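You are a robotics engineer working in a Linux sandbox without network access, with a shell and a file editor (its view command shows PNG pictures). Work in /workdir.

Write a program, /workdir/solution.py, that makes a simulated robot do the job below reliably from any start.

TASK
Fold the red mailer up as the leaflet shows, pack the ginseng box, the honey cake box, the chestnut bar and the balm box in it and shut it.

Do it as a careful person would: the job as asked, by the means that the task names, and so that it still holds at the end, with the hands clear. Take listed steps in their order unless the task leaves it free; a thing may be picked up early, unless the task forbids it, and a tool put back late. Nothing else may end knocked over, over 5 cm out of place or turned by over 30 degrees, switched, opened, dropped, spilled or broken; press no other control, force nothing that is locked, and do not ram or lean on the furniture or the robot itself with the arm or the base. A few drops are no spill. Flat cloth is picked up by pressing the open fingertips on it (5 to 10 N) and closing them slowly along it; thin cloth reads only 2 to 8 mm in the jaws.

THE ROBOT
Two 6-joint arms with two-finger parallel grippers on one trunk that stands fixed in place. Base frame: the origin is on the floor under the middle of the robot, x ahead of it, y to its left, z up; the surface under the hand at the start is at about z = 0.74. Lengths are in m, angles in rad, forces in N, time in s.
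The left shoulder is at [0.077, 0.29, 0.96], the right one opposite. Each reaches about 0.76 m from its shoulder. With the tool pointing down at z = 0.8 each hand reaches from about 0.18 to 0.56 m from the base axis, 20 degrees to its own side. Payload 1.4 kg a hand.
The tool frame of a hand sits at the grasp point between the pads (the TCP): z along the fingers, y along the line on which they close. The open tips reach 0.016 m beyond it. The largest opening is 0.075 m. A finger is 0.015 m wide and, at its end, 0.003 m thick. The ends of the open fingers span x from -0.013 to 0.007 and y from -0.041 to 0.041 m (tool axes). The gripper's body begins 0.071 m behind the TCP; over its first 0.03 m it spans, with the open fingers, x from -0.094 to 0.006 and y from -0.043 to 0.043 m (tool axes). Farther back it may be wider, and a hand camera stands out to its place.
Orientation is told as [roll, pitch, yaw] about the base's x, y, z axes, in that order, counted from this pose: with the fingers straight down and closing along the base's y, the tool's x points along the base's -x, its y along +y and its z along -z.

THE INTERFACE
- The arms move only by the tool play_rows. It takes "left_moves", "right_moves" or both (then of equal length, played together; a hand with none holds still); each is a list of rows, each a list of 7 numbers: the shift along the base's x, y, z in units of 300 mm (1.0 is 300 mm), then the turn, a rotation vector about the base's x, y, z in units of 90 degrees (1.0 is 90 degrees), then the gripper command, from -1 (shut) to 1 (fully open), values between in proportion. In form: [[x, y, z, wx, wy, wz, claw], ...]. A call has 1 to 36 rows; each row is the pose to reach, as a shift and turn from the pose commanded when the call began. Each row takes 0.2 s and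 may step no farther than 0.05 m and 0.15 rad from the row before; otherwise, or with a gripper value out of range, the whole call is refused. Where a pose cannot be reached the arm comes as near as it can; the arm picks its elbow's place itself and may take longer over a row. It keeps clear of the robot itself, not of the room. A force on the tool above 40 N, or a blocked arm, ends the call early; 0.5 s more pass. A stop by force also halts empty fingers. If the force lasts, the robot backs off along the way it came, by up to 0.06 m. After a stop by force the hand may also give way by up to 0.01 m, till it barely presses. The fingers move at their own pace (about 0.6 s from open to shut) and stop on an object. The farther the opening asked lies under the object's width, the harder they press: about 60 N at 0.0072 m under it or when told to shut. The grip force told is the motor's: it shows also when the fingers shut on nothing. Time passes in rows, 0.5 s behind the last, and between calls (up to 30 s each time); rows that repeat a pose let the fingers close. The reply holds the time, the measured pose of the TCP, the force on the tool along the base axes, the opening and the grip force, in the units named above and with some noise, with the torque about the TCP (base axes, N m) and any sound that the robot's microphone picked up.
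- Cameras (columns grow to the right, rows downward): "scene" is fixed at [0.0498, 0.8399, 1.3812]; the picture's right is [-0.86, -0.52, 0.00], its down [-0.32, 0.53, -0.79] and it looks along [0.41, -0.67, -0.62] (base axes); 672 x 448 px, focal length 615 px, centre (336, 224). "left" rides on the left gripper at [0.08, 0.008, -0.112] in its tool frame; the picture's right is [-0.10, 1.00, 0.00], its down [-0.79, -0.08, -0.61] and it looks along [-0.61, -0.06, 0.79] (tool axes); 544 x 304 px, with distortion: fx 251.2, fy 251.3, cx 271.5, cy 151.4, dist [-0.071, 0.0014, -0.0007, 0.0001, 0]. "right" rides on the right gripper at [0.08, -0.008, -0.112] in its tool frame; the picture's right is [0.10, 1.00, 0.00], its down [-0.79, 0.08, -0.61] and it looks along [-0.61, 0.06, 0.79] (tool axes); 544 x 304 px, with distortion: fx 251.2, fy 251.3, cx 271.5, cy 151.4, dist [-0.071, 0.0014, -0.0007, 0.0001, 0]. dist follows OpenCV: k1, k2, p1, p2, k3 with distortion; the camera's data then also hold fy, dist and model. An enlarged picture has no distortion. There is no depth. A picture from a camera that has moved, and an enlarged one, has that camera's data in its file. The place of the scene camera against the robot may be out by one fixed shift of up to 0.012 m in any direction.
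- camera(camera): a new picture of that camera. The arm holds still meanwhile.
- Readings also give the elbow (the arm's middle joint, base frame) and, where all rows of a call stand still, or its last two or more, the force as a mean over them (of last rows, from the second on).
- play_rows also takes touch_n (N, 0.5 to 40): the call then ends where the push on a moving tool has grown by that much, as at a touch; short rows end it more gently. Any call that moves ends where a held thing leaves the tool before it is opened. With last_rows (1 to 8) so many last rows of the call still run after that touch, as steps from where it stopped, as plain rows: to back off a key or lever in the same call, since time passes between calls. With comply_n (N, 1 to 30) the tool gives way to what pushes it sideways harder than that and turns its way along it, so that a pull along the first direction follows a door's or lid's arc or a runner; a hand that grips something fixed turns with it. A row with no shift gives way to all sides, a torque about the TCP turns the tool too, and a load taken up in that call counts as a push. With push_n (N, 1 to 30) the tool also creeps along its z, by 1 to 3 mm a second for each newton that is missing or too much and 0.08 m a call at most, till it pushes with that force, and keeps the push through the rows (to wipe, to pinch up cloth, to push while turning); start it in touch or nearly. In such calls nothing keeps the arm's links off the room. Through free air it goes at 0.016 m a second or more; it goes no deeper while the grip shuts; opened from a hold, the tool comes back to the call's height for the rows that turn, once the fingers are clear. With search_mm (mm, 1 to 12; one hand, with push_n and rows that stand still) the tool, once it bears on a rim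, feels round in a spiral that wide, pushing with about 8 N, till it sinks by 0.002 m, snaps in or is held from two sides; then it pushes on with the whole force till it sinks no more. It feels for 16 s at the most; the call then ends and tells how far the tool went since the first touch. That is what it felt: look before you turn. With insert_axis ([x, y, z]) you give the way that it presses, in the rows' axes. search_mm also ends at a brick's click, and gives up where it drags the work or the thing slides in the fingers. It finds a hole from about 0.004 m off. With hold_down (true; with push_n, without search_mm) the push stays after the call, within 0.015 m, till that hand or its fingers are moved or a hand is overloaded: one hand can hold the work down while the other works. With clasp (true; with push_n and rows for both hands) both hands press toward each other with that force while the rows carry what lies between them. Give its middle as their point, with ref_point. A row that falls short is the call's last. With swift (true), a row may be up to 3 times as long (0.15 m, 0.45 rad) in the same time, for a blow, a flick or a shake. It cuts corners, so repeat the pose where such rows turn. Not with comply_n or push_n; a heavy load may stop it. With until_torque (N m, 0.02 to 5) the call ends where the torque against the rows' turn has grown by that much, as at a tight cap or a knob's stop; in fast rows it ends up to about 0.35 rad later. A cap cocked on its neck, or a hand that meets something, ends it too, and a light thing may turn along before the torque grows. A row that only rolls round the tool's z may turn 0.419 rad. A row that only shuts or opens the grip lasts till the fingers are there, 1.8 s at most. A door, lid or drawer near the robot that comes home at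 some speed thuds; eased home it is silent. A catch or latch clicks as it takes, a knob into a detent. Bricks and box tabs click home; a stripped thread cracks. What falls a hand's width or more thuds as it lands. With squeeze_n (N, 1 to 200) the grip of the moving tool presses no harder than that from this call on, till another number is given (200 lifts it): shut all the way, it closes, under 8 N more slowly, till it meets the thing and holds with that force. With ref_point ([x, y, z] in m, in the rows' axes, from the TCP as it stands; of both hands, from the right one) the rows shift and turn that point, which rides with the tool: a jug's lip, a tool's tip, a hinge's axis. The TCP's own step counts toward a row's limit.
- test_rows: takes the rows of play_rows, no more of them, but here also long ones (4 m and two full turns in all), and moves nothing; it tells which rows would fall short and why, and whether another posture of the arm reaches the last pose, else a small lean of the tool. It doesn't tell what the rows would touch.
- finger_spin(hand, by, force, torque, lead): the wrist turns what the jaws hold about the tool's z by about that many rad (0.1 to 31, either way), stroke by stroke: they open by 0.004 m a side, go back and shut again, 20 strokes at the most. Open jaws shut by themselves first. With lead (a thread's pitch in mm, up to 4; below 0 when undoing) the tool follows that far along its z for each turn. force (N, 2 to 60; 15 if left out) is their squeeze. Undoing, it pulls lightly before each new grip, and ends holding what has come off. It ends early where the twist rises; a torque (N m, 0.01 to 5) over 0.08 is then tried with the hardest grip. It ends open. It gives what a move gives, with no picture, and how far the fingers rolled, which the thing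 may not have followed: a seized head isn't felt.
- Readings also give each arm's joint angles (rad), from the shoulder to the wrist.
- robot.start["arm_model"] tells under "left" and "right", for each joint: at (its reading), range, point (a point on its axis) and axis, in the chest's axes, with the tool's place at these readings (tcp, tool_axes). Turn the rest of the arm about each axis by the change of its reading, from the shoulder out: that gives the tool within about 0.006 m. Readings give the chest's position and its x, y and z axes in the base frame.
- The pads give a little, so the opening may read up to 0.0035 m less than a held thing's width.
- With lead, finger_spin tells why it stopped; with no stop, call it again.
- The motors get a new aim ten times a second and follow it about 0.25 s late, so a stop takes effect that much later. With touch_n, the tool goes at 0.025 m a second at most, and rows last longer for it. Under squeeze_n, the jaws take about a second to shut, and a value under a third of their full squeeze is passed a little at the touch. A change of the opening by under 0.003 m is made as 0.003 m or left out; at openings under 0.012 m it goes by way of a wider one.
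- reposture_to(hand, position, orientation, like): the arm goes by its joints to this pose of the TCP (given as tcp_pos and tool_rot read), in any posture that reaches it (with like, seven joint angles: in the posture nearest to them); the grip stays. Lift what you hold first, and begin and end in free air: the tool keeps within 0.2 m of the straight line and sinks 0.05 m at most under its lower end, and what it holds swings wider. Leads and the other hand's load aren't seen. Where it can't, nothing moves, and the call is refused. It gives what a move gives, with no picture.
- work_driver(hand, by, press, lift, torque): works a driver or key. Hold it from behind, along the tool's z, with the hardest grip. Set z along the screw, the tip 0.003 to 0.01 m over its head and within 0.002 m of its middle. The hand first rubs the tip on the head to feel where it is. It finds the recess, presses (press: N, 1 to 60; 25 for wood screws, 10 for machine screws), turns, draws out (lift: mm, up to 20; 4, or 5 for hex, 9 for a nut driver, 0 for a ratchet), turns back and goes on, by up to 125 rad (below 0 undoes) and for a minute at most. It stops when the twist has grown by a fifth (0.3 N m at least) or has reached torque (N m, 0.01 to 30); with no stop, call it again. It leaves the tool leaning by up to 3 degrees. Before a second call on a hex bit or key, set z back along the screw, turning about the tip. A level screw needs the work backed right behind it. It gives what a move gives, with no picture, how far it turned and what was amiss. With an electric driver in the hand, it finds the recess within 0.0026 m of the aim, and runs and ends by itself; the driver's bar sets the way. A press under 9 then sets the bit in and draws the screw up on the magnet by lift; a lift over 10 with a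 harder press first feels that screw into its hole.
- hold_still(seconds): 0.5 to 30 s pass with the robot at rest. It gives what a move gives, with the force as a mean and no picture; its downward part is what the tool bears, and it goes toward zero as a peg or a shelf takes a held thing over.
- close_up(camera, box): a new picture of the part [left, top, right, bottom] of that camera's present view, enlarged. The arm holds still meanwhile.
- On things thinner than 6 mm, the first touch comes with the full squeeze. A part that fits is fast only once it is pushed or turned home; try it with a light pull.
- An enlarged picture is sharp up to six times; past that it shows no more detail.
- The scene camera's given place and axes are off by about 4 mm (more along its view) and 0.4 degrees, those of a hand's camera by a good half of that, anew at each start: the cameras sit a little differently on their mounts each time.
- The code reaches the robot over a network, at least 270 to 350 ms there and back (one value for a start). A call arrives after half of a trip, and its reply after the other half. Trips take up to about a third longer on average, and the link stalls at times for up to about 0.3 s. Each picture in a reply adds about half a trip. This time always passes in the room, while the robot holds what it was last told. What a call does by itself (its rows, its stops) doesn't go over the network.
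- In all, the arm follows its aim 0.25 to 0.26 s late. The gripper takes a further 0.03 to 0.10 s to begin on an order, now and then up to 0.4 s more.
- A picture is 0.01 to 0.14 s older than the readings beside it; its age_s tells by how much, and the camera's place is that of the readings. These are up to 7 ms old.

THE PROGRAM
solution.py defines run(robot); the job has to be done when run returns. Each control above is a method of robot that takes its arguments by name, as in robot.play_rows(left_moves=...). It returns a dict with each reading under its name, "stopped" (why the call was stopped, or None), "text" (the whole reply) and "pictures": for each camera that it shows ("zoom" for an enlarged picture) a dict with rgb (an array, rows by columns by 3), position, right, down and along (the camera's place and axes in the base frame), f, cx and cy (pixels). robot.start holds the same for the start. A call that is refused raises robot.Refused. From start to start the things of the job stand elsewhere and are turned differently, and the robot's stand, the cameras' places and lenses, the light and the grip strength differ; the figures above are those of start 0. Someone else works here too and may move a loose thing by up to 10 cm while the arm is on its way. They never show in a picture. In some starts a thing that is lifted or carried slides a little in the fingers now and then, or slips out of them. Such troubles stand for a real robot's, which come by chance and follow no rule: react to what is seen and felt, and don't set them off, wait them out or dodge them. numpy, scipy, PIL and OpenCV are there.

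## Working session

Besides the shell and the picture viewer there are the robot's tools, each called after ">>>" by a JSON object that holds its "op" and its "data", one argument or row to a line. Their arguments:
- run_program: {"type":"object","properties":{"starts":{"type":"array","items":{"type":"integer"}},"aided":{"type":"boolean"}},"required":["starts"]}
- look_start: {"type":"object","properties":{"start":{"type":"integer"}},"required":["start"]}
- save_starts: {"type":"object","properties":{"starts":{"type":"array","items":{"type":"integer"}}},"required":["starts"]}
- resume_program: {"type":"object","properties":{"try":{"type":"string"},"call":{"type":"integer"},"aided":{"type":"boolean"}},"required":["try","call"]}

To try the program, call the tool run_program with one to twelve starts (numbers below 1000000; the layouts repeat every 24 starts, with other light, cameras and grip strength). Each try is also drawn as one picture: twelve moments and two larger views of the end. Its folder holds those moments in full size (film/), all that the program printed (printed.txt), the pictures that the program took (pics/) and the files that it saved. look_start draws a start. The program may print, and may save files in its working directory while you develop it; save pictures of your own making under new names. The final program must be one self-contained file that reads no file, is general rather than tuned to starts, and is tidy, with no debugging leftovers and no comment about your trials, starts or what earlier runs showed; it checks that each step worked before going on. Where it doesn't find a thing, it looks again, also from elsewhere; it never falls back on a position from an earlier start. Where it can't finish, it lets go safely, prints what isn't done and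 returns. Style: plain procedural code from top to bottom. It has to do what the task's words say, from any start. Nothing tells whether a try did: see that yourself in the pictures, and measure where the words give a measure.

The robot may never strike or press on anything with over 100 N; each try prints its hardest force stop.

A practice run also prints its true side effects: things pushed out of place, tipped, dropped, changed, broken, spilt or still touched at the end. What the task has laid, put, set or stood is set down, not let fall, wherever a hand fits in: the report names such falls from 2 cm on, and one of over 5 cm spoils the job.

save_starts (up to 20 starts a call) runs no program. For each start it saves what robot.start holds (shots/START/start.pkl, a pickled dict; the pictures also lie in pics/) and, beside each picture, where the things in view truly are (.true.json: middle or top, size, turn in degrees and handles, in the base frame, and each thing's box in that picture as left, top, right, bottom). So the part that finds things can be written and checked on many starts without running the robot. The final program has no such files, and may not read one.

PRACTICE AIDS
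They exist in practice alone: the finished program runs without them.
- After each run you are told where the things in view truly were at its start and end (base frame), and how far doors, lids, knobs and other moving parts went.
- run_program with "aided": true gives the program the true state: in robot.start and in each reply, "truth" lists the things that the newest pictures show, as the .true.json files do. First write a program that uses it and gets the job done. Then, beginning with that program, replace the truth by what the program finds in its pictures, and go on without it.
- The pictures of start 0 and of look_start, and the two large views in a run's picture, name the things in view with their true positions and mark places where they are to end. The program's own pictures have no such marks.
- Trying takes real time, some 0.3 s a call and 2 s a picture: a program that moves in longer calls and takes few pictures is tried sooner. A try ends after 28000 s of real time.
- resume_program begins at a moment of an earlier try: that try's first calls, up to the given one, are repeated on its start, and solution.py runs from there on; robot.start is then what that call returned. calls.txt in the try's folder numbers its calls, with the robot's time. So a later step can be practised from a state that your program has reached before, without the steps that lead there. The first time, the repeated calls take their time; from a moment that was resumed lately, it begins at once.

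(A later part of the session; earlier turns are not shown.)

```bash
cd /workdir && cat src/50_shut.py src/90_run.py src/15_model.py dev/full.py dev/harness.py; cat tmp/sub.py tmp/g.sh
```

```text
# ---------------------------------------------------------------- shutting

def fold_wing(hand, most=160):
    """Sweeps a wing of the upright lid round, so far that it springs back square."""
    side, hinge = SIDE[hand], lid_at(123)
    leans = {-25: (60, 13, 12), 0: (65, 15, 14), 45: (62, 18, 14), 90: (53, 23, 4), 125: (27, 55, 2), 165: (24, 58, 0)}

    def sweep(angle):
        radius = np.interp(angle, (0, 90, 160), (46, 37, 42))
        point = (side * (97.5 + radius * cos(angle) + 7 * sin(angle)), hinge - radius * sin(angle), 123)
        lean = [np.interp(angle, list(leans), values) for values in zip(*leans.values())]
        return at(point, leaning(hand, *lean), 0)

    axes, behind = sweep(-25)[1], hinge + 34 - min(0, S.folds[hand + ' wing'])
    go(hand, *[at((side * u, v, 132), axes, 0) for u, v in ((205, 20), (185, behind), (140, behind))])
    go(hand, *[sweep(angle) for angle in (-15, 0, 15, 30, 45, 60, 75, 90, 105, 122)], step=10)
    follow(hand, [sweep(angle) for angle in (140, most - 3, most)], step=10)
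    wait(8)
    dbg('held', hand)
    go(hand, *[sweep(angle) for angle in (135, 110, 95, 80, 65)], step=20)
    go(hand, at((side * 185, -10, 140), sweep(65)[1]))
    S.folds[hand + ' wing'] = 90
    look('lid', hand + ' wing')


def bend_flap(hand):
    """Pinches the tuck flap and turns it about its crease."""
    crease = lid_at(194)

    def grip(angle, gap=None, radius=24):
        axes = turn(S.axes[:, 0] * np.radians(angle)) @ leaning(hand, 55, 0, 90)
        return at((SIDE[hand] * 58, crease - radius * sin(angle), 194 + radius * cos(angle)), axes, gap)

    go(hand, at((SIDE[hand] * 170, 0, 215), grip(0)[1], 50), at((SIDE[hand] * 125, crease, 232), grip(0)[1]))
    go(hand, grip(0), step=25)
    jaws(hand, 0, rest=2, squeeze_n=25)
    dbg('pinched', hand)
    go(hand, *[grip(angle) for angle in (13, 26, 39, 52, 65, 78)], swing=0.08, rest=1)
    dbg('bent', hand)
    wait(8)
    go(hand, grip(60), grip(45), swing=0.1)
    jaws(hand, 40, rest=1, squeeze_n=200)
    dbg('let go', hand)
    go(hand, grip(45, radius=90))
    S.folds['flap'] = 45
    look('lid', 'flap')


def on_panel(name, u, v, lid, flap, off=0):
    """A point on (or off) the outside of the lid or the flap, and the way into the card there."""
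    axes, shift = panel_poses({'back': S.folds['back'], 'lid': lid + 90 - S.folds['back'], 'flap': flap})[name]
    return axes @ (u, v, -off) + shift + (0, -1.5, 0), axes[:, 2]


def shut_lid():
    """Brings the lid down with open jaws astride its front crease, which keep the flap bent till it is behind the front wall."""
    u, prop, corner = 28, leaning('right', 54, -11, 0), np.array([0, 0, 2.5])
    stop = np.array([u + 10, 74, 42])

    def lean(back, out=24):
        return turn(S.axes[:, 0] * np.radians(back)) @ leaning('left', out, 0, 90)

    def astride(lid, flap, spare=0, off=0):
        axes = lean(*[np.interp(lid + flap, (45, 120, 140, 180), values) for values in ((22, 6, 6, 27), (36, 25, 24, 24))])
        point, (crease, inward) = on_panel('flap', u, 295, lid, flap, off)[0], on_panel('lid', u, 259, lid, flap)
        gap = min(75, (crease - point) @ inward / (axes[:, 1] @ S.axes @ inward) + spare)
        return at(point + corner + (0, max(0, tip('right')[1] - stop[1]), 0), axes, gap, -1)

    def steer(*stages):
        for stage in stages:
            for _ in range(3):
                position, axes, gap = astride(*stage)
                tilted = turn(rotvec(S.aim['left'][1] @ S.rot['left'].T)) @ axes
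                beyond = S.axes @ np.clip(lag('left') * (0, 1, 1), -40, 40) / 1000
                go('left', (position + TIP * (axes[:, 2] - tilted[:, 2]) + beyond, tilted, gap), step=8)
                dbg(f'{stage}', *HANDS)
                if np.linalg.norm((local(astride(*stage)[0]) - local(S.pos['left']))[1:]) < 4:
                    break

    lid, flap = S.folds['lid'] + S.folds['back'] - 90, S.folds['flap']
    travel(left=[astride(lid, flap, 99, 60), astride(lid, flap, 99, 14)],
           right=[at((190, 30, 90), prop, 0), at((150, 90, 60), prop), at(stop + (0, 14, 0), prop)])
    move(left=[astride(lid, flap, 99)], right=[at(stop, prop)], step=8)
    stages = (10, 54, 99), (21, 66, 99), (31, 78, 20), (38, 90, 8), (43, 102, 2), (48, 112), (55, 116), (62, 116), (67, 114), (71, 111)
    steer(*[stage for stage in stages if stage[0] + stage[1] > lid + flap])
    S.origin = world((0, max(0, tip('right')[1] - stop[1]), 0))
    spot = 129.5 + np.linalg.norm((tip('left', 1) - on_panel('lid', u, 129.5, 0, 0)[0])[1:])

    def on_lid(lid, newtons=3):
        point, inward = on_panel('lid', u, spot, lid, 90)
        return strained('left', at(point + corner, lean(8), 75, 1), inward * newtons)

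    move(left=[on_lid(72)], right=[(S.pos['right'] + S.axes @ (0, 0.003, 0), S.rot['right'], None)], step=6, rest=1)
    dbg('eased', *HANDS)
    go('left', *[on_lid(lid, 4) for lid in (77, 82, 86, 90)], step=4, rest=1)
    dbg('down', 'left')
    if tip('left', 1)[2] < 82:
        for newtons in (8, 14):
            push('left', (0, 0, -newtons), rounds=3)
        wait(15)
        dbg('pressed', 'left')
    lift_off('left', height=130)
    go('right', by((0, 14, 0), 'right'), at((150, 90, 60), prop), at((190, 30, 120), prop))
    travel(left=[by((-100, -20, 0), 'left'), stand_by('left')], right=[stand_by('right')])
    S.folds.update(lid=90, flap=90)
    look('lid', 'flap')


def fold_wings_and_flap():
    for hand in reversed(HANDS):
        travel(**{hand: [at((SIDE[hand] * 205, 20, 132), leaning(hand, 60, 13, 12), 0)]})
        hold_front(OTHER[hand], S.places['lid'])
        look('lid', hand + ' wing')
        for most in (160, 166):
            fold_wing(hand, most)
            if S.folds[hand + ' wing'] > 79:
                break
        else:
            raise Failed(f'the {hand} wing of the lid does not stay bent')
        if hand == 'left':
            bend_flap(hand)
        let_go_front(OTHER[hand])


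def shut():
    travel(right=[at((210, -20, 150), leaning('right', 30, 0, 0), 0)])
    look('lid', 'flap')
    for _ in range(3):
        shut_lid()
        if S.folds['lid'] > 80:
            return
    raise Failed('the lid does not stay shut')


# ---------------------------------------------------------------- the job

def get_ready():
    survey()
    choose_places()
    make_room()
    lay_straight()


def withdraw():
    """Opens the hands and takes them up and out to the sides."""
    S.pressing = {}
    move(**{hand: [(S.pos[hand], S.rot[hand], max(S.gap[hand], 20) + 8 if S.gap[hand] < 65 else 75)] for hand in HANDS}, rest=2, squeeze_n=200)
    move(**{hand: [(S.pos[hand] * (1, 1, 0) + max(S.pos[hand][2], 0.92) * UP, None, None)] for hand in HANDS}, step=20)
    move(**{hand: [(np.array([0.3, -0.36 * SIDE[hand], 0.98]), DOWN, 75)] for hand in HANDS})


def start(robot):
    S.robot = robot
    note(robot.start)
    for hand in HANDS:
        S.sent[hand], S.aim[hand] = S.read[hand], (S.pos[hand], S.rot[hand], S.gap[hand])


STEPS = (('laying the blank straight', get_ready), ('raising the front and back walls', raise_walls), ('folding the ears in', fold_ears),
         ('folding and locking the side walls', fold_sides), ('packing the items', pack_all),
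         ('folding the wings and the tuck flap', fold_wings_and_flap), ('shutting the lid', shut))


def run(robot):
    start(robot)
    for number, (_, step) in enumerate(STEPS):
        try:
            step()
        except (Failed, robot.Refused) as trouble:
            print(f'Stopped: {trouble}. Not done:', ', '.join(name for name, _ in STEPS[number:]))
            break
    else:
        print('The mailer is folded, packed and shut.')
    withdraw()


# ---------------------------------------------------------------- the mailer's shape

def both_halves(outline):
    return outline + [(-u, v) for u, v in outline[::-1]]


# name: (parent, a point of its crease, the way in which it leaves the crease, outline), all on the flat blank
PANELS = {
    'base': (None, None, None, both_halves([(108.3, -66.5), (108.3, 66.5)])),
    'front': ('base', (0, -66.5), (0, -1), both_halves([(0.1, -119), (6.5, -121), (10, -124.5), (12, -129.8), (105.5, -129.8), (105.5, -66.5)])),
    'back': ('base', (0, 66.5), (0, 1), both_halves([(105.5, 66.5), (105.5, 129.5)])),
    'lid': ('back', (0, 129.5), (0, 1), both_halves([(99.3, 129.5), (99.3, 259)])),
    'flap': ('lid', (0, 259), (0, 1), both_halves([(93.5, 259), (93.5, 297), (91.5, 304), (88, 309.5), (81, 314), (74, 315.8)])),
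}
for side, s in SIDE.items():
    ear = [(105, 70.3), (165, 70.3), (168.7, 74), (168.7, 112), (144.5, 124.8), (105, 127.5)]
    for name, parent, crease, outline in (
            ('front ear', 'front', 105, [(u, -v) for u, v in ear]),
            ('back ear', 'back', 105, ear),
            ('wing', 'lid', 97.5, [(97.5, 132), (109, 134), (116, 137.7), (123, 143.4), (135.5, 157.7), (149.3, 181),
                                   (152.4, 188.4), (152.4, 233.3), (97.5, 254)]),
            ('outer', 'base', 108.3, [(108.3, -68.3), (171.3, -68.3), (171.3, 68.3), (108.3, 68.3)]),
            ('top', side + ' outer', 171.3, [(171.3, -66), (178.1, -64), (178.1, 64), (171.3, 66)]),
            ('inner', side + ' top', 178.1, [(178.1, -64), (241, -61), (241, 61), (178.1, 64)])):
        PANELS[f'{side} {name}'] = parent, (s * crease, 0), (s, 0), [(s * u, v) for u, v in outline]


def panel_poses(folds):
    """The turn and shift that take each panel from the flat blank to its place, for fold angles in degrees."""
    poses = {'base': (np.eye(3), np.zeros(3))}
    for name, (parent, crease, way, _) in PANELS.items():
        if parent:
            axes, shift = poses[parent]
            spin, pivot = turn(np.cross((*way, 0), (0, 0, np.radians(folds.get(name, 0))))), np.array([*crease, 1.5])
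            poses[name] = axes @ spin, shift + axes @ (pivot - spin @ pivot)
    return poses


def outlines(folds):
    """The corners of every panel in the mailer's frame."""
    return {name: np.array([(u, v, 1.5) for u, v in PANELS[name][3]]) @ axes.T + shift
            for name, (axes, shift) in panel_poses(folds).items()}


# ---------------- dev harness
import pickle,builtins,time
np.set_printoptions(precision=1,suppress=True,linewidth=200)
_LOG=open('log.txt','w')
def print(*a): builtins.print(*a,file=_LOG);_LOG.flush()
S.truth={};S.n=0
_note=note
def note(r):
    for t in r.get('truth',[]): S.truth[t['name']]=t
    if r.get('stopped') and 'changed by as much' not in r['stopped']: print('   !!',r['stopped'][:140])
    for l in r.get('text','').split('\n'):
        if 'out of reach' in l or any(w in l.lower() for w in('sound','heard','click','microph')): print('   !!',l.replace('out of reach, approached as far as the arm can: ','OOR ')[:140])
    return _note(r)
S.T=np.zeros(3);S.Tc=np.zeros(2)
def to_cal(x,y,yaw): return np.r_[S.Tc+yawed(S.T[2])[:2,:2]@((x,y)-S.Tc)+S.T[:2],yaw+S.T[2]]
def true_place(): m=S.truth['red mailer'];return to_cal(*m['centre'][:2],m['yaw'])
def true_frame(): set_frame(*true_place())
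def tie():
    m=S.truth['red mailer'];S.Tc=np.array(m['centre'][:2]);S.T=frame()-(*S.Tc,m['yaw']);print('tie',S.T*(1e3,1e3,1),*[np.degrees(S.errors[h][:6]) for h in HANDS])
def now(n): return 0 if mocked() else S.truth['red mailer '+n]['now']
def ang():
    t={x['name']:x for x in S.reply.get('truth',[])};m=S.truth['red mailer']
    return ' '.join(f"{''.join(w[0] for w in n.split()[2:])}={x['now']:.0f}" for n,x in sorted(t.items()) if 'now' in x and abs(x['now'])>0.9)+f" |M{np.round(local(np.r_[true_place()[:2],m['centre'][2]]),0)} {true_place()[2]-frame()[2]:.0f}"+(f" tilt{m['tilt']}" if m['tilt'] else '')
def dbg(tag,*hs):
    if tag in('gripped','carried','floor') and not mocked():
        n=min(SIZES,key=lambda n:np.linalg.norm(np.r_[item_place(n)[:2],S.truth[n]['centre'][2]]-world(tip(hs[0]))));tag+=f" {n[:4]}{np.round((np.r_[item_place(n)[:2],S.truth[n]['centre'][2]]-world(tip(hs[0])))@yawed(item_place(n)[2])*1e3)}t{S.truth[n]['tilt']}"
    print(f"{tag} #{0 if mocked() else S.robot.n}",' '.join(f"{h[0]}{np.round(tip(h))} lag{np.round(lag(h))} F{np.round(S.axes.T@S.force[h],1)}"+(f" o{S.gap[h]:.1f}" if S.gap[h]>1 else '')+(f" g{S.reply[h+'_finger_force']:.0f} T{S.reply[h+'_torque'][0]:.2f}" if S.gap[h]>1 and S.reply.get(h+'_finger_force',0)>3 else '') for h in hs).replace('. ',' ').replace('.]',']').replace('  ',' '),ang())
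def proj(c,P):
    d=np.asarray(P,float)-c['position'];z=d@c['along'];return c['cx']+c['f']*(d@c['right'])/z,c['cy']+c['f']*(d@c['down'])/z
def keep(tag,r,key):
    for t in r.get('truth',[]): S.truth[t['name']]=t
    S.reply=dict(S.reply,truth=r.get('truth',[]))
    S.n+=1;pic=r['pictures'][key]
    if replaying(): return pic
    pickle.dump(dict(tag=tag,pic=pic,p=dict(S.pos),R=dict(S.rot),o=dict(S.gap),truth=dict(S.truth)),open(f'k{S.n:03d}_{tag}.pkl','wb'))
    return pic
def snap(tag,point=None,w=0.55,cam='scene'):
    if mocked(): return
    if point is None or cam!='scene' or not hasattr(S,'scene'):
        pic=keep(tag,S.robot.camera(camera=cam),cam)
        if cam=='scene': S.scene=pic
        return
    P=world(point);u,v=proj(S.scene,P);s=w*S.scene['f']/np.linalg.norm(P-S.scene['position'])
    keep(tag,S.robot.close_up(camera='scene',box=[int(x) for x in(max(0,u-s/2),max(0,v-s/3),min(672,u+s/2),min(448,v+s/3))]),'zoom')
def picture(camera):
    r=S.robot.camera(camera=camera);pic=r['pictures'][camera]
    for t in r.get('truth',[]): S.truth[t['name']]=t
    S.n+=1;v=as_view(camera,pic)
    if camera=='scene': S.scene=pic
    if not replaying(): pickle.dump(dict(tag='%d'%S.robot.n,view={k:x for k,x in v.items() if k not in('red','clear','small')},pos=dict(S.pos),rot=dict(S.rot),pic=pic,errors=S.errors,frame=frame(),folds=dict(S.folds),truth=dict(S.truth),place=true_place(),gap=dict(S.gap)),open(f'v{S.robot.n:03d}_{camera}.pkl','wb'))
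    return v
LONG={'outer':'outer wall','top':'wall top','inner':'inner wall','front':'front wall','back':'back wall','wing':'lid wing','flap':'tuck flap'}
def tname(n): return 'red mailer '+' '.join(n.split()[:-1]+[LONG.get(n.split()[-1],n.split()[-1])])
_look=look
def look(*loose):
    if mocked(): S.folds={**{n:0 for n in loose},**S.folds};return
    q=_look(*loose);dbg_look('look %.2f'%q,*loose);return q
def dbg_look(tag,*loose):
    if mocked(): return
    e=(frame()-true_place())*(1e3,1e3,1);e[2]=apart(e[2],0)
    print(f'{tag} #{S.robot.n} t{S.reply.get("t",0):.0f} err',e,' '.join(f"{n}={S.folds[n]:.0f}/{S.truth.get(tname(n),{}).get('now',-99):.0f}" for n in loose),'LOOK OFF' if np.hypot(*e[:2])>6 or abs(e[2])>2.5 else '')
def item_place(name): t=S.truth[name];return to_cal(*t['centre'][:2],t['yaw'])
def dbg_item(name,score,step,place):
    if mocked(): return
    t=item_place(name);print(f'sight #{S.robot.n} {name[:4]} {score:.2f} {step:.2f} at',place*(1e3,1e3,1),'err',np.r_[(place-t)[:2]@yawed(t[2])[:2,:2]*1e3,apart(place[2],t[2],180)],f"z{S.truth[name]['centre'][2]*1e3-740:.0f} tilt{S.truth[name]['tilt']}")
def dbg_plan(*a): print('plan',*[np.round(x*(1e3,1e3,1)) if isinstance(x,np.ndarray) and x.dtype==float else round(x,2) if isinstance(x,float) else x for x in a])
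def dbg_items():
    if mocked(): return
    print('   items',' '.join(f"{n[:4]}{np.round(local(np.r_[item_place(n)[:2],S.truth[n]['centre'][2]]))} y{(item_place(n)[2]-frame()[2])%180-90:.0f} t{S.truth[n]['tilt']}" for n in SLOTS))
def mocked(): return type(S.robot).__name__=='Mock'
import glob,os,json
class Proxy:
    """records replies; on a resumed try serves the recorded ones first"""
    def __init__(s,robot,n=0):
        s.r=robot;s.Refused=robot.Refused;s.old=[];s.start=robot.start;s.f=open('rec.pkl','wb');s.i=open('rec.idx','w');s.n=n
        if robot.start.get('t',0)>0.05 and not n:
            key=s.key(robot.start);best=None
            for d in sorted(glob.glob('/workdir/runs/*/rec.idx'),reverse=True)[:150]:
                for n,l in enumerate(open(d)):
                    k=json.loads(l)
                    if n and abs(k[0]-key[0])<0.6 and len(k)==len(key):
                        e=np.abs(np.subtract(k,key)[1:]).max()+.001*abs(k[0]-key[0])
                        if best is None or e<best[0]-1e-9: best=e,d,n
            assert best[0]<.002,best
            f=open(best[1][:-3]+'pkl','rb');recs=[pickle.load(f) for _ in range(best[2]+1)]
            builtins.print('resumed',best,file=_LOG);s.start=recs[0][1];s.old=recs[1:]
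        s.put('start',s.start)
    def key(s,r): return [r.get('t',0)]+[float(x) for h in HANDS for x in r.get(h+'_tcp_pos',[])]
    def put(s,name,r):
        pickle.dump((name,r),s.f);s.f.flush();s.i.write(json.dumps(s.key(r))+'\n');s.i.flush()
    def __getattr__(s,name):
        def call(**k):
            if s.old:
                n,r=s.old.pop(0)
                if n!=name: builtins.print('REPLAY MISMATCH',s.n,n,name,file=_LOG)
            else: r=getattr(s.r,name)(**k)
            s.n+=1;s.put(name,r);return r
        return call
_start=start
def start(robot): _start(robot if type(robot).__name__=='Mock' else Proxy(robot))
def replaying(): return not mocked() and len(S.robot.old)>0
_print=print
def print(*a):
    if not (S.robot is not None and replaying()): _print(*a)

_survey=survey
def survey():
    _survey()
    if mocked(): return
    tie();print('layout',which(),'table',np.array(S.table)*1e3,'easel',np.array(S.easel)*1e3,*[n[:4]+str(np.round((S.items[n]-item_place(n))[:2]*1e3)) for n in SIZES if n in S.truth])
_calibrate=calibrate
def calibrate(views,*a):
    f=_calibrate(views,*a)
    if a: dbg_look('recal');tie()
    return f
def stepper(name,f):
    def g():
        f();dbg('== '+f.__name__+' t%.0f'%S.reply.get('t',0))
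        if not mocked() and not replaying(): pickle.dump({k:v for k,v in vars(S).items() if k[0]!='_' and k not in('robot','reply')},open(f'state_{S.robot.n}.pkl','wb'))
    return name,g
STEPS=[stepper(*s) for s in STEPS]
def load_state(robot,run,n):
    for k,v in pickle.load(open(f'/workdir/runs/{run}/state_{n}.pkl','rb')).items(): setattr(S,k,v)
    if type(robot).__name__=='Mock':
        S.robot=robot
        for h in HANDS: robot.p[h],robot.R[h]=S.sent[h]
        note(robot.rep())
    else: S.robot=Proxy(robot,n);note(robot.start)
def sub(p,*pairs):
    p='/workdir/'+p;s=open(p).read()
    for a,b in pairs:
        assert s.count(a)==1,(p,a,s.count(a));s=s.replace(a,b)
    open(p,'w').write(s)
def swap(p,start,end,new):
    "replace from start up to (not including) end"
    p='/workdir/'+p;s=open(p).read();a=s.index(start);b=s.index(end,a+1) if end else len(s);open(p,'w').write(s[:a]+new+s[b:])
#!/bin/bash
# tmp/g.sh run 'starts' 'regex' [keep-angles regex] [width]: compact log lines
cd /workdir; for s in $2; do grep -E "$3" runs/$1*_start$s/log.txt | python3 -c "
import sys,re
keep=re.compile('^(${4:-.*})=')
for l in sys.stdin:
    w=[x for x in l.split() if not(re.match(r'^[a-z]{1,3}=-?\d+$',x) and not keep.match(x)) and not re.match(r'^(T-?\d|g\d+$)',x)]
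    print('$s',' '.join(w).replace('[ ','[').replace('.]',']').replace('. ',' ')[:${5:-190}])"; done
```

```bash
cd /workdir && cat src/20_see.py src/25_items.py
```

```text
# ---------------------------------------------------------------- seeing the mailer

def project(view, points):
    """Pixels of points that are given in a camera's own axes."""
    x, y = np.moveaxis(np.clip(points[..., :2] / np.maximum(points[..., 2:], 1e-3), -1.6, 1.6), -1, 0)
    k1, k2, p1, p2, k3 = view.get('dist', np.zeros(5))
    r2 = x * x + y * y
    radial = 1 + r2 * (k1 + r2 * (k2 + r2 * k3))
    x, y = x * radial + 2 * p1 * x * y + p2 * (r2 + 2 * x * x), y * radial + p1 * (r2 + 2 * y * y) + 2 * p2 * x * y
    return np.stack([view['cx'] + view['f'] * x, view['cy'] + view.get('fy', view['f']) * y], -1)


def sample(image, pixels):
    """The image at pixels of any shape; 0 outside it."""
    x, y = (pixels[..., i].reshape(-1, 1).astype(np.float32) for i in (0, 1))
    parts = [cv2.remap(image, x[i:i + 30000], y[i:i + 30000], cv2.INTER_LINEAR) for i in range(0, len(x), 30000)]
    return np.concatenate(parts).reshape(pixels.shape[:-1] + image.shape[2:])


def ramp(values, zero, one):
    return np.clip((values - zero) / (one - zero), 0, 1)


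def redness(rgb):
    """1 where a picture shows the red card, -1 where it surely does not, 0 where the dark robot may hide it."""
    r, g, b = np.moveaxis(cv2.GaussianBlur(rgb.astype(np.float32), (0, 0), 0.7), -1, 0)
    red = ramp(g / (r + 1), 0.66, 0.44) * ramp((g - b) / (np.maximum(r - b, 0) + 2), 0.42, 0.22)
    return (red * ramp(r, 20, 45) - (1 - red) * ramp(g, 50, 75)).astype(np.float32)


def rims(spacing=6):
    """Points along the edge of every panel, on the flat blank."""
    points = {}
    for name, (*_, outline) in PANELS.items():
        corners = np.array([(u, v, 1.5) for u, v in outline])
        points[name] = np.vstack([np.linspace(a, b, int(np.linalg.norm(b - a) / spacing) + 1, endpoint=False)
                                  for a, b in zip(corners, np.roll(corners, -1, 0))])
    return points


RIMS = rims()


def silhouette(view, eye, folds):
    """Points of the mailer's outline as a camera sees it, by panel: their flat places, pixels and outward normals."""
    position, axes = eye
    drawn, seen = np.zeros(view['red'].shape, np.uint8), {}
    for name, (spin, shift) in panel_poses(folds).items():
        flat = RIMS[name] + (0, 0, 1.5 * np.sign((position - shift) @ spin[:, 2] - 1.5))
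        points = (flat @ spin.T + shift - position) @ axes
        pixels = project(view, points)
        if (points[:, 2] > 20).any():
            cv2.fillPoly(drawn, [np.round(pixels * 16).astype(np.int32)], 1, shift=4)
            seen[name] = flat, pixels, (np.abs(points[:, :2]) < 1.3 * points[:, 2:]).all(1)
    found, size = {}, np.array(drawn.shape[::-1])
    for name, (flat, pixels, ahead) in seen.items():
        along = np.roll(pixels, -1, 0) - pixels
        middle = pixels + along / 2
        normal = along[:, ::-1] * (1, -1) / (np.linalg.norm(along, axis=1, keepdims=True) + 1e-9)
        normal *= np.sign((normal * middle).sum(1) @ np.linalg.norm(along, axis=1))
        free = sample(drawn, middle[:, None] + normal[:, None] * [[2.5], [4.5], [7]]).max(1) == 0
        keep = free & ahead & np.roll(ahead, -1) & ((middle > 3) & (middle < size - 4)).all(1)
        if keep.any():
            found[name] = (flat + np.roll(flat, -1, 0))[keep] / 2, middle[keep], normal[keep]
    return found


def find_edges(view, outline, reach):
    """For each point of an outline, the nearest step from red to not red along its normal."""
    edges, steps = {}, np.arange(-reach - 4, reach + 5)
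    for name, (flat, pixels, normal) in outline.items():
        profile = sample(view['red'], pixels[:, None] + normal[:, None] * steps[:, None])
        windows = np.lib.stride_tricks.sliding_window_view(profile, 9, 1)
        inner, outer = windows[..., :4].mean(2), -windows[..., 5:].mean(2)
        best = (np.minimum(inner, outer) + 0.3 * (inner + outer) - 0.3 * np.abs(steps[4:-4]) / reach).argmax(1)
        rows = np.arange(len(best))
        inner, outer = inner[rows, best, None], outer[rows, best, None]
        clear = np.minimum(inner, outer)[:, 0] > 0.4
        offset = steps[4:-4][best] + ramp(windows[rows, best], -outer.clip(0.4), inner.clip(0.4)).sum(1) - 4.5
        if clear.any():
            edges[name] = flat[clear], (pixels + normal * offset[:, None])[clear], normal[clear]
    return edges


def misfit(view, eye, poses, edges):
    """By how many pixels the mailer's outline misses the edges found for it."""
    if not edges:
        return np.zeros(0)
    points = np.vstack([flat @ poses[name][0].T + poses[name][1] for name, (flat, _, _) in edges.items()])
    pixels, normals = (np.vstack([edge[i] for edge in edges.values()]) for i in (1, 2))
    return ((project(view, (points - eye[0]) @ eye[1]) - pixels) * normals).sum(1)


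def fit(views, model, spread, reaches):
    """Finds the small corrections with which model(corrections) -> (cameras, folds) matches the pictures.

    spread is the root of their covariance beforehand. Gives them, their covariance, and how many points of the
    outline each picture shows in place.
    """
    x = np.zeros(len(spread))
    for reach in reaches:
        eyes, folds = model(spread @ x)
        edges = [find_edges(view, silhouette(view, eye, folds), reach) for view, eye in zip(views, eyes)]

        def errors(x):
            eyes, folds = model(spread @ x)
            poses = panel_poses(folds)
            return [misfit(view, eye, poses, found) for view, eye, found in zip(views, eyes, edges)]

        error = np.concatenate(errors(x))
        slopes = np.stack([(np.concatenate(errors(x + step)) - error) / 0.01 for step in np.eye(len(x)) * 0.01], 1)
        change = np.zeros(len(x))
        for scale in (reach, reach / 2, reach / 4, reach / 4):
            weight = 1 / (1 + ((error + slopes @ change) / scale) ** 2) ** 2 / (2 + reach / 3) ** 2
            normal = slopes.T @ (slopes * weight[:, None]) + np.eye(len(x))
            change = -np.linalg.solve(normal, slopes.T @ (weight * error) + x)
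        x += change
    return spread @ x, spread @ np.linalg.solve(normal, spread.T), [int((np.abs(e) < 2).sum()) for e in errors(x)]


def as_view(camera, picture):
    """A picture together with its camera's pose: on the tool for a hand's camera, in the room for the scene camera."""
    position, axes = picture['position'], np.stack([picture['right'], picture['down'], picture['along']], 1)
    view = dict(picture, camera=camera, mount=(position, axes))
    if camera in HANDS:
        tcp, tool_axes = S.read[camera]
        view.update(read=(tcp, tool_axes), lines=joint_lines(camera, tcp, tool_axes),
                    mount=((position - tcp) @ tool_axes, tool_axes.T @ axes))
    view['clear'], red = clear_of_arms(view), redness(picture['rgb'])
    view['red'] = np.maximum(red, red * view['clear'])
    view['small'] = cv2.resize(view['red'], None, fx=0.25, fy=0.25, interpolation=cv2.INTER_AREA)
    return view


def clear_of_arms(view):
    """1 where a picture is not covered by an arm, else 0."""
    (position, axes), clear = camera_pose(view), np.ones(view['rgb'].shape[:2], np.float32)
    for hand in HANDS:
        foot, shoulder, elbow, pitch, wrist, _ = (point for point, _ in joint_lines(hand, S.pos[hand], S.rot[hand]))
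        limbs = [(foot - 0.08 * UP, shoulder, 0.06), (shoulder, elbow, 0.055), (elbow, pitch, 0.06)]
        if hand == view['camera']:
            finger = np.array([(8, -2, 19), (8, 6, 19), (-8, -2, 19), (-50, -2, -28), (-96, -2, -50), (10, 26, -46), (10, -2, -80)]) + (0, S.gap[hand] / 2, 0)
            for part in finger, finger * (1, -1, 1), np.array([(x, y, z) for x in (10, -96) for y in (-50, 50) for z in (-68, -90)]):
                corners = project(view, (part / 1000 - view['mount'][0]) @ view['mount'][1])
                cv2.fillConvexPoly(clear, cv2.convexHull(corners.astype(np.int32)), 0)
        else:
            tips, palm, eye = (S.pos[hand] + S.rot[hand] @ point for point in ((0, 0, 0), (-0.045, 0, -0.085), (0.085, 0, -0.118)))
            limbs += [(pitch, wrist, 0.05), (wrist, palm, 0.07), (palm, tips, 0.045), (palm, eye, 0.025)]
        for start, end, radius in limbs:
            points = (np.linspace(start, end, 14) - position) @ axes
            points = points[(np.abs(points[:, :2]) < 1.6 * points[:, 2:]).all(1)]
            for pixel, depth in zip(project(view, points).astype(int), points[:, 2]):
                cv2.circle(clear, pixel.tolist(), int(view['f'] * radius / depth), 0, -1)
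    return clear


def picture(camera):
    return as_view(camera, S.robot.camera(camera=camera)['pictures'][camera])


def camera_pose(view, errors=None):
    errors = (errors or S.errors)[view['camera']]
    position, axes = view['mount'][0] + errors[-6:-3], turn(errors[-3:]) @ view['mount'][1]
    if view['camera'] in HANDS:
        tcp, tool_axes = true_pose(view['camera'], *view['read'], errors, view['lines'])
        position, axes = tcp + tool_axes @ position, tool_axes @ axes
    return position, axes


def eye_of(pose, place=None):
    """A camera's pose in the frame of the mailer, which stands at a place (x, y, yaw)."""
    x, y, yaw = frame() if place is None else place
    axes = yawed(yaw)
    return (pose[0] - (x, y, TABLE)) @ axes * 1000, axes.T @ pose[1]


def calibrate(views, place_doubt=(0.015, 0.015, 3)):
    """Learns the errors of the arms and the cameras, and where the flat blank lies, from pictures of it."""
    arm = [0.012, 0.012, 0.012, 0.06, 0.035, 0.05] + [0.008] * 3 + [0.007] * 3 + [0.0022] * 3 + [0.004] * 3
    doubt = np.diag(arm + arm + [0.008] * 3 + [0.007] * 3) if S.doubt is None else S.doubt

    def corrected(x):
        return {name: S.errors[name] + part for name, part in zip(S.errors, np.split(x, (18, 36, 42)))}

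    def model(x):
        errors = corrected(x)
        return [eye_of(camera_pose(view, errors), frame() + x[42:]) for view in views], {}

    x, covariance, found = fit(views, model, block_diag(doubt, np.diag(place_doubt)), (36, 28, 20, 14, 9, 5, 3, 3))
    S.errors, S.doubt = corrected(x), np.linalg.cholesky(covariance[:42, :42])
    set_frame(*(frame() + x[42:]))
    for hand in S.sent:
        S.aim[hand] = (*true_pose(hand, *S.sent[hand]), S.aim[hand][2])
        S.pos[hand], S.rot[hand] = true_pose(hand, *S.read[hand])
    return found


def red_within(views, place, corners):
    """The areas (cm2) of red and of other colours that the pictures show within the mailer's panels."""
    areas = np.zeros(2)
    for view in views:
        position, axes = eye_of(view['pose'], place)
        drawn = np.zeros(view['small'].shape, np.uint8)
        for points in corners:
            points = (points - position) @ axes
            if (points[:, 2] > 20).all():
                cv2.fillPoly(drawn, [np.round(project(view, points) * 4).astype(np.int32)], 1, shift=4)
        inside = view['small'][drawn > 0] * (0.4 * np.linalg.norm(position) / view['f']) ** 2
        areas += inside.clip(0).sum(), -inside.clip(None, 0).sum()
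    return areas


def settle(views, loose, place, folds):
    """Fits the mailer's place and its loose panels to the edges in pictures, from angles at which the panels cover most red."""
    folds = dict(folds)

    def model(x):
        wobbles = x[3 + len(loose):].reshape(-1, 3)
        eyes = [eye_of((view['pose'][0], turn(wobble) @ view['pose'][1]), place + x[:3]) for view, wobble in zip(views, wobbles)]
        return eyes, {**folds, **{name: folds.get(name, 0) + change for name, change in zip(loose, x[3:])}}

    for again in (True, False):
        x = fit(views, model, np.diag([0.008, 0.008, 3] + [8] * len(loose) + [0.003] * 3 * len(views)), (24, 16, 10, 6, 4, 3))[0]
        place, folds, changed = place + x[:3], model(x)[1], False
        for name in loose if again else ():
            angles = [folds[name], *range(0, 131, 10)]
            gains = [np.subtract(*red_within(views, place, outlines({**folds, name: angle}).values())) for angle in angles]
            if max(gains) > gains[0] + 15:
                folds[name], changed = angles[np.argmax(gains)], True
        if not changed:
            return red_within(views, place, outlines(folds).values()), place, folds


def match(views, loose):
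    """Fits the mailer to pictures; where it is not as expected, searches round about for it."""
    views = [dict(view, pose=camera_pose(view)) for view in views]
    (red, other), place, folds = settle(views, loose, frame(), S.folds)
    if other > 0.03 * red or any(abs(folds[name] - S.folds.get(name, 0)) > 15 for name in loose):
        shifts, corners = np.linspace(-0.1, 0.1, 11), outlines(S.folds).values()
        places = [frame() + (x, y, yaw) for x in shifts for y in shifts for yaw in (-12, 0, 12)]
        elsewhere = settle(views, loose, max(places, key=lambda place: np.subtract(*red_within(views, place, corners))), S.folds)
        if np.subtract(*elsewhere[0]) > 1.03 * (red - other):
            (red, other), place, folds = elsewhere
    set_frame(*place)
    S.folds = folds
    return other / (red + other + 1)


def look(*loose):
    """Finds anew where the partly folded mailer stands, and the angles of the panels named."""
    return match([picture(camera) for camera in ('scene',) + HANDS], loose)


# ---------------------------------------------------------------- the table from above

CELL = 0.004
GROUND = np.stack(np.meshgrid(np.arange(0.08, 1, CELL), np.arange(-0.85, 0.8, CELL), [TABLE], indexing='ij'), -1)[:, :, 0]


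def from_above(view, image, height=0):
    """An image that belongs to a view, laid out on the table or on a level above it; 0 where the camera does not see."""
    position, axes = camera_pose(view)
    return sample(image, project(view, (GROUND + height * UP - position) @ axes))


def stencil(polygons, yaw, reach):
    """Polygons (mm), turned by a yaw and drawn in the table's cells about the middle of a square."""
    drawn = np.zeros((2 * reach + 1, 2 * reach + 1), np.uint8)
    for corners in polygons:
        cells = np.asarray(corners, float)[:, :2] @ yawed(yaw)[:2, :2].T / 1000 / CELL + reach
        cv2.fillPoly(drawn, [np.round(cells[:, ::-1] * 16).astype(np.int32)], 1, shift=4)
    return drawn.astype(np.float32)


def against_surroundings(shape, width):
    """The filter that takes the mean within a shape less the mean in a band around it."""
    band = cv2.dilate(shape, np.ones((3, 3)), iterations=width) - shape
    return shape / shape.sum() - band / band.sum()


def find_blank(views):
    """Searches the whole table for the flat blank; gives the share of it that the best place explains."""
    red = np.stack([from_above(view, view['red']) for view in views])
    red, best = red.sum(0) / np.maximum(np.abs(red).sum(0), 0.5), (0, None)
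    for yaw in range(-270, 90, 4):
        match = cv2.filter2D(red, -1, against_surroundings(stencil(outlines({}).values(), yaw, 92), 8) / 2, borderType=cv2.BORDER_CONSTANT)
        if match.max() > best[0]:
            best = match.max(), (*GROUND.reshape(-1, 3)[match.argmax(), :2], yaw)
    if best[1]:
        set_frame(*best[1])
    return best[0]


# ---------------------------------------------------------------- seeing the table and the things on it

SIZES = {'ginseng box': (105, 42, 18), 'honey cake box': (75, 50, 18), 'chestnut bar': (100, 34, 17), 'balm box': (85, 36, 18)}
BAND = 0.2        # the share of each that is printed in another colour, at one end
# Colours as logarithms of green / red, blue / green and green, less those of the table's wood.
TINTS = [('ginseng box', -0.2, 0.06, -0.85), ('ginseng box', -0.42, 0.12, -1.25), ('honey cake box', 0.02, -0.36, 0),
         ('chestnut bar', 0.33, -0.04, 0.05), ('balm box', 0.33, 0.46, 0.1), ('wood', 0, 0, 0), ('wood', -0.02, -0.04, -0.35),
         ('wood', 0.12, 0.08, 0.35), ('card', -0.65, 0.2, -0.6), ('other', 0.16, 0.26, -0.1), ('other', 0, 0.14, -1.15)]


def tints(view):
    r, g, b = np.moveaxis(np.log(cv2.GaussianBlur(view['rgb'].astype(np.float32), (0, 0), 0.7) + 4), -1, 0)
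    tint = np.stack([g - r, b - g, g], -1) - np.float32((-0.32, -0.46, 5))
    wood = (np.abs(tint) < (0.14, 0.2, 0.8)).all(-1) & (view['clear'] > 0)
    return tint - np.median(tint[wood], 0) if wood.sum() > 500 else tint


def table_map(views, height=0.015):
    """For each kind of thing and each cell of the table, the share of the pictures that show its colour there.

    Near and steep views count most, and glare least.
    """
    shares, count = {name: 0 for name, *_ in TINTS}, 0
    for view in views:
        tint, ray = cv2.GaussianBlur(from_above(view, tints(view), height), (0, 0), 0.7), (camera_pose(view)[0] - GROUND).astype(np.float32)
        plain = view['clear'] * ramp(view['rgb'][..., 1].astype(np.float32), 260, 225)
        seen = from_above(view, plain, height) ** 3 * view['f'] / 250 * ray[..., 2] ** 2 / (ray ** 2).sum(-1) ** 1.5
        distances = np.stack([(((tint - np.float32(colour)) / np.float32((0.09, 0.12, 0.3))) ** 2).sum(-1) for _, *colour in TINTS])
        weights = np.exp((distances.min(0) - distances) / 2)
        for (name, *_), weight in zip(TINTS, weights / weights.sum(0)):
            shares[name] += weight * seen
        count += seen
    return {name: share / (count + 0.05) for name, share in shares.items()}


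def best_run(values, length):
    """The slice of a row, of a length in m, that has the greatest sum."""
    cells = round(length / CELL)
    start = np.convolve(values, np.ones(cells), 'valid').argmax()
    return slice(start, start + cells)


def find_table(views):
    """Finds the table's edges and the corner of the easel that stands at its far left."""
    shares, xs, ys = table_map(views, 0), GROUND[:, 0, 0], GROUND[0, :, 1]
    wood = shares['wood'] + shares['card'] / 2 - shares['other'] - shares['ginseng box'] - shares['balm box']
    deep = best_run(wood[:, np.abs(ys + 0.2) < 0.22].mean(1), 0.568)
    wide = best_run(wood[deep.start + 5:deep.start + 70].mean(0), 1.148)
    S.table, left_half = (xs[deep][0], xs[deep][-1], ys[wide][0], ys[wide][-1]), slice((wide.start + wide.stop) // 2, wide.stop)
    hidden = 0.5 - (shares['wood'] + shares['chestnut bar'] + covered(GROUND))[deep, left_half].clip(0, 1)
    sums = hidden[::-1, ::-1].cumsum(0).cumsum(1)[::-1, ::-1]
    row, column = np.unravel_index(sums.argmax(), sums.shape)
    S.easel = xs[deep][row], ys[left_half][column]


def on_table(points, margin=0):
    """Which points lie on the free part of the table, by a margin."""
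    (x, y), (near, far, right, left) = np.moveaxis(points[..., :2], -1, 0), S.table
    return ((x > near + margin) & (x < far - margin) & (y > right + margin) & (y < left - margin)
            & (np.hypot((S.easel[0] - x).clip(0), (S.easel[1] - y).clip(0)) > margin))


def rectangle(length, width):
    return np.array([(1, 1), (-1, 1), (-1, -1), (1, -1)]) * (length / 2, width / 2)


def covered(points, margin=0, place=None, polygons=None):
    """Which points of the table lie under the mailer (or under polygons in its frame), or within a margin (m) of it."""
    x, y, yaw = frame() if place is None else place
    drawn = cv2.dilate(stencil(polygons or outlines(S.folds).values(), yaw, 100), np.ones((3, 3)), iterations=round(margin / CELL))
    return sample(drawn, (points - (x, y, 0))[..., 1::-1] / CELL + 100) > 0.5


def as_cells(points):
    return (points - GROUND[0, 0])[..., 1::-1] / CELL


def spot_item(name, shares):
    """Where on the table an item's shape and colour fit best, and how well (1 at best)."""
    best, free = (0, None), on_table(GROUND, 0.01) & ~covered(GROUND, 0.008)
    own, either = shares[name] * free, sum(shares[other] for other in SIZES) * free
    for yaw in range(0, 180, 6):
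        pattern = against_surroundings(stencil([rectangle(*np.subtract(SIZES[name][:2], 4))], yaw, 20), 3)
        match = cv2.filter2D(own, -1, pattern).clip(0) ** 0.7 * cv2.filter2D(either, -1, pattern).clip(0) ** 0.3
        if match.max() > best[0]:
            best = match.max(), np.array([*GROUND.reshape(-1, 3)[match.argmax(), :2], yaw])
    return best


def fit_item(name, view, place):
    """Moves an item's edges onto the steps of colour in a picture; gives the step at the weakest edge of its top, and its place."""
    (length, width, height), (eye, axes) = np.divide(SIZES[name], 1000), camera_pose(view)
    tint, corners = np.dstack([tints(view) * np.float32((2, 2, 1)), view['clear']]), rectangle(length, width)

    def edge(start, end, z):
        across = unit((end[1] - start[1], start[0] - end[0], 0))
        return np.linspace((*start, z), (*end, z), 14)[1:-1] + across * [[[-0.0017]], [[0.0017]]]

    def search(place, reach, swing):
        sides, toward = list(zip(corners, np.roll(corners, -1, 0))), ((eye - (*place[:2], 0)) @ yawed(place[2]))[:2]
        edges = np.array([edge(*side, height) for side in sides + [corners[[0, 3]] - (BAND * length, 0)]]
                         + [edge(a, b, 0) for a, b in sides if (toward - a) @ unit(a + b) > 0.2 * (eye[2] - TABLE)])
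        shifts = np.stack(np.meshgrid(*[np.linspace(-reach, reach, 19)] * 2, [TABLE]), -1).reshape(-1, 3) + (*place[:2], 0)
        fits = []
        for yaw in place[2] + np.linspace(-swing, swing, 11):
            colours = sample(tint, project(view, (edges @ yawed(yaw).T + shifts[:, None, None, None] - eye) @ axes))
            steps = np.linalg.norm(((colours[:, :, 1] - colours[:, :, 0]) * (colours[..., 3:].min(2) > 0.99)).mean(2), axis=-1)
            best = np.sqrt(steps).sum(1).argmax()
            fits.append((np.sqrt(steps[best]).sum(), np.sort(steps[best, :5])[1], (*shifts[best, :2], yaw)))
        return max(fits)

    rough = max(search(place + (0, 0, flip), 0.018, 15) for flip in (0, 90, 180, 270))
    _, weakest, place = search(rough[2], 0.003, 3)
    return weakest, np.array(place)
```

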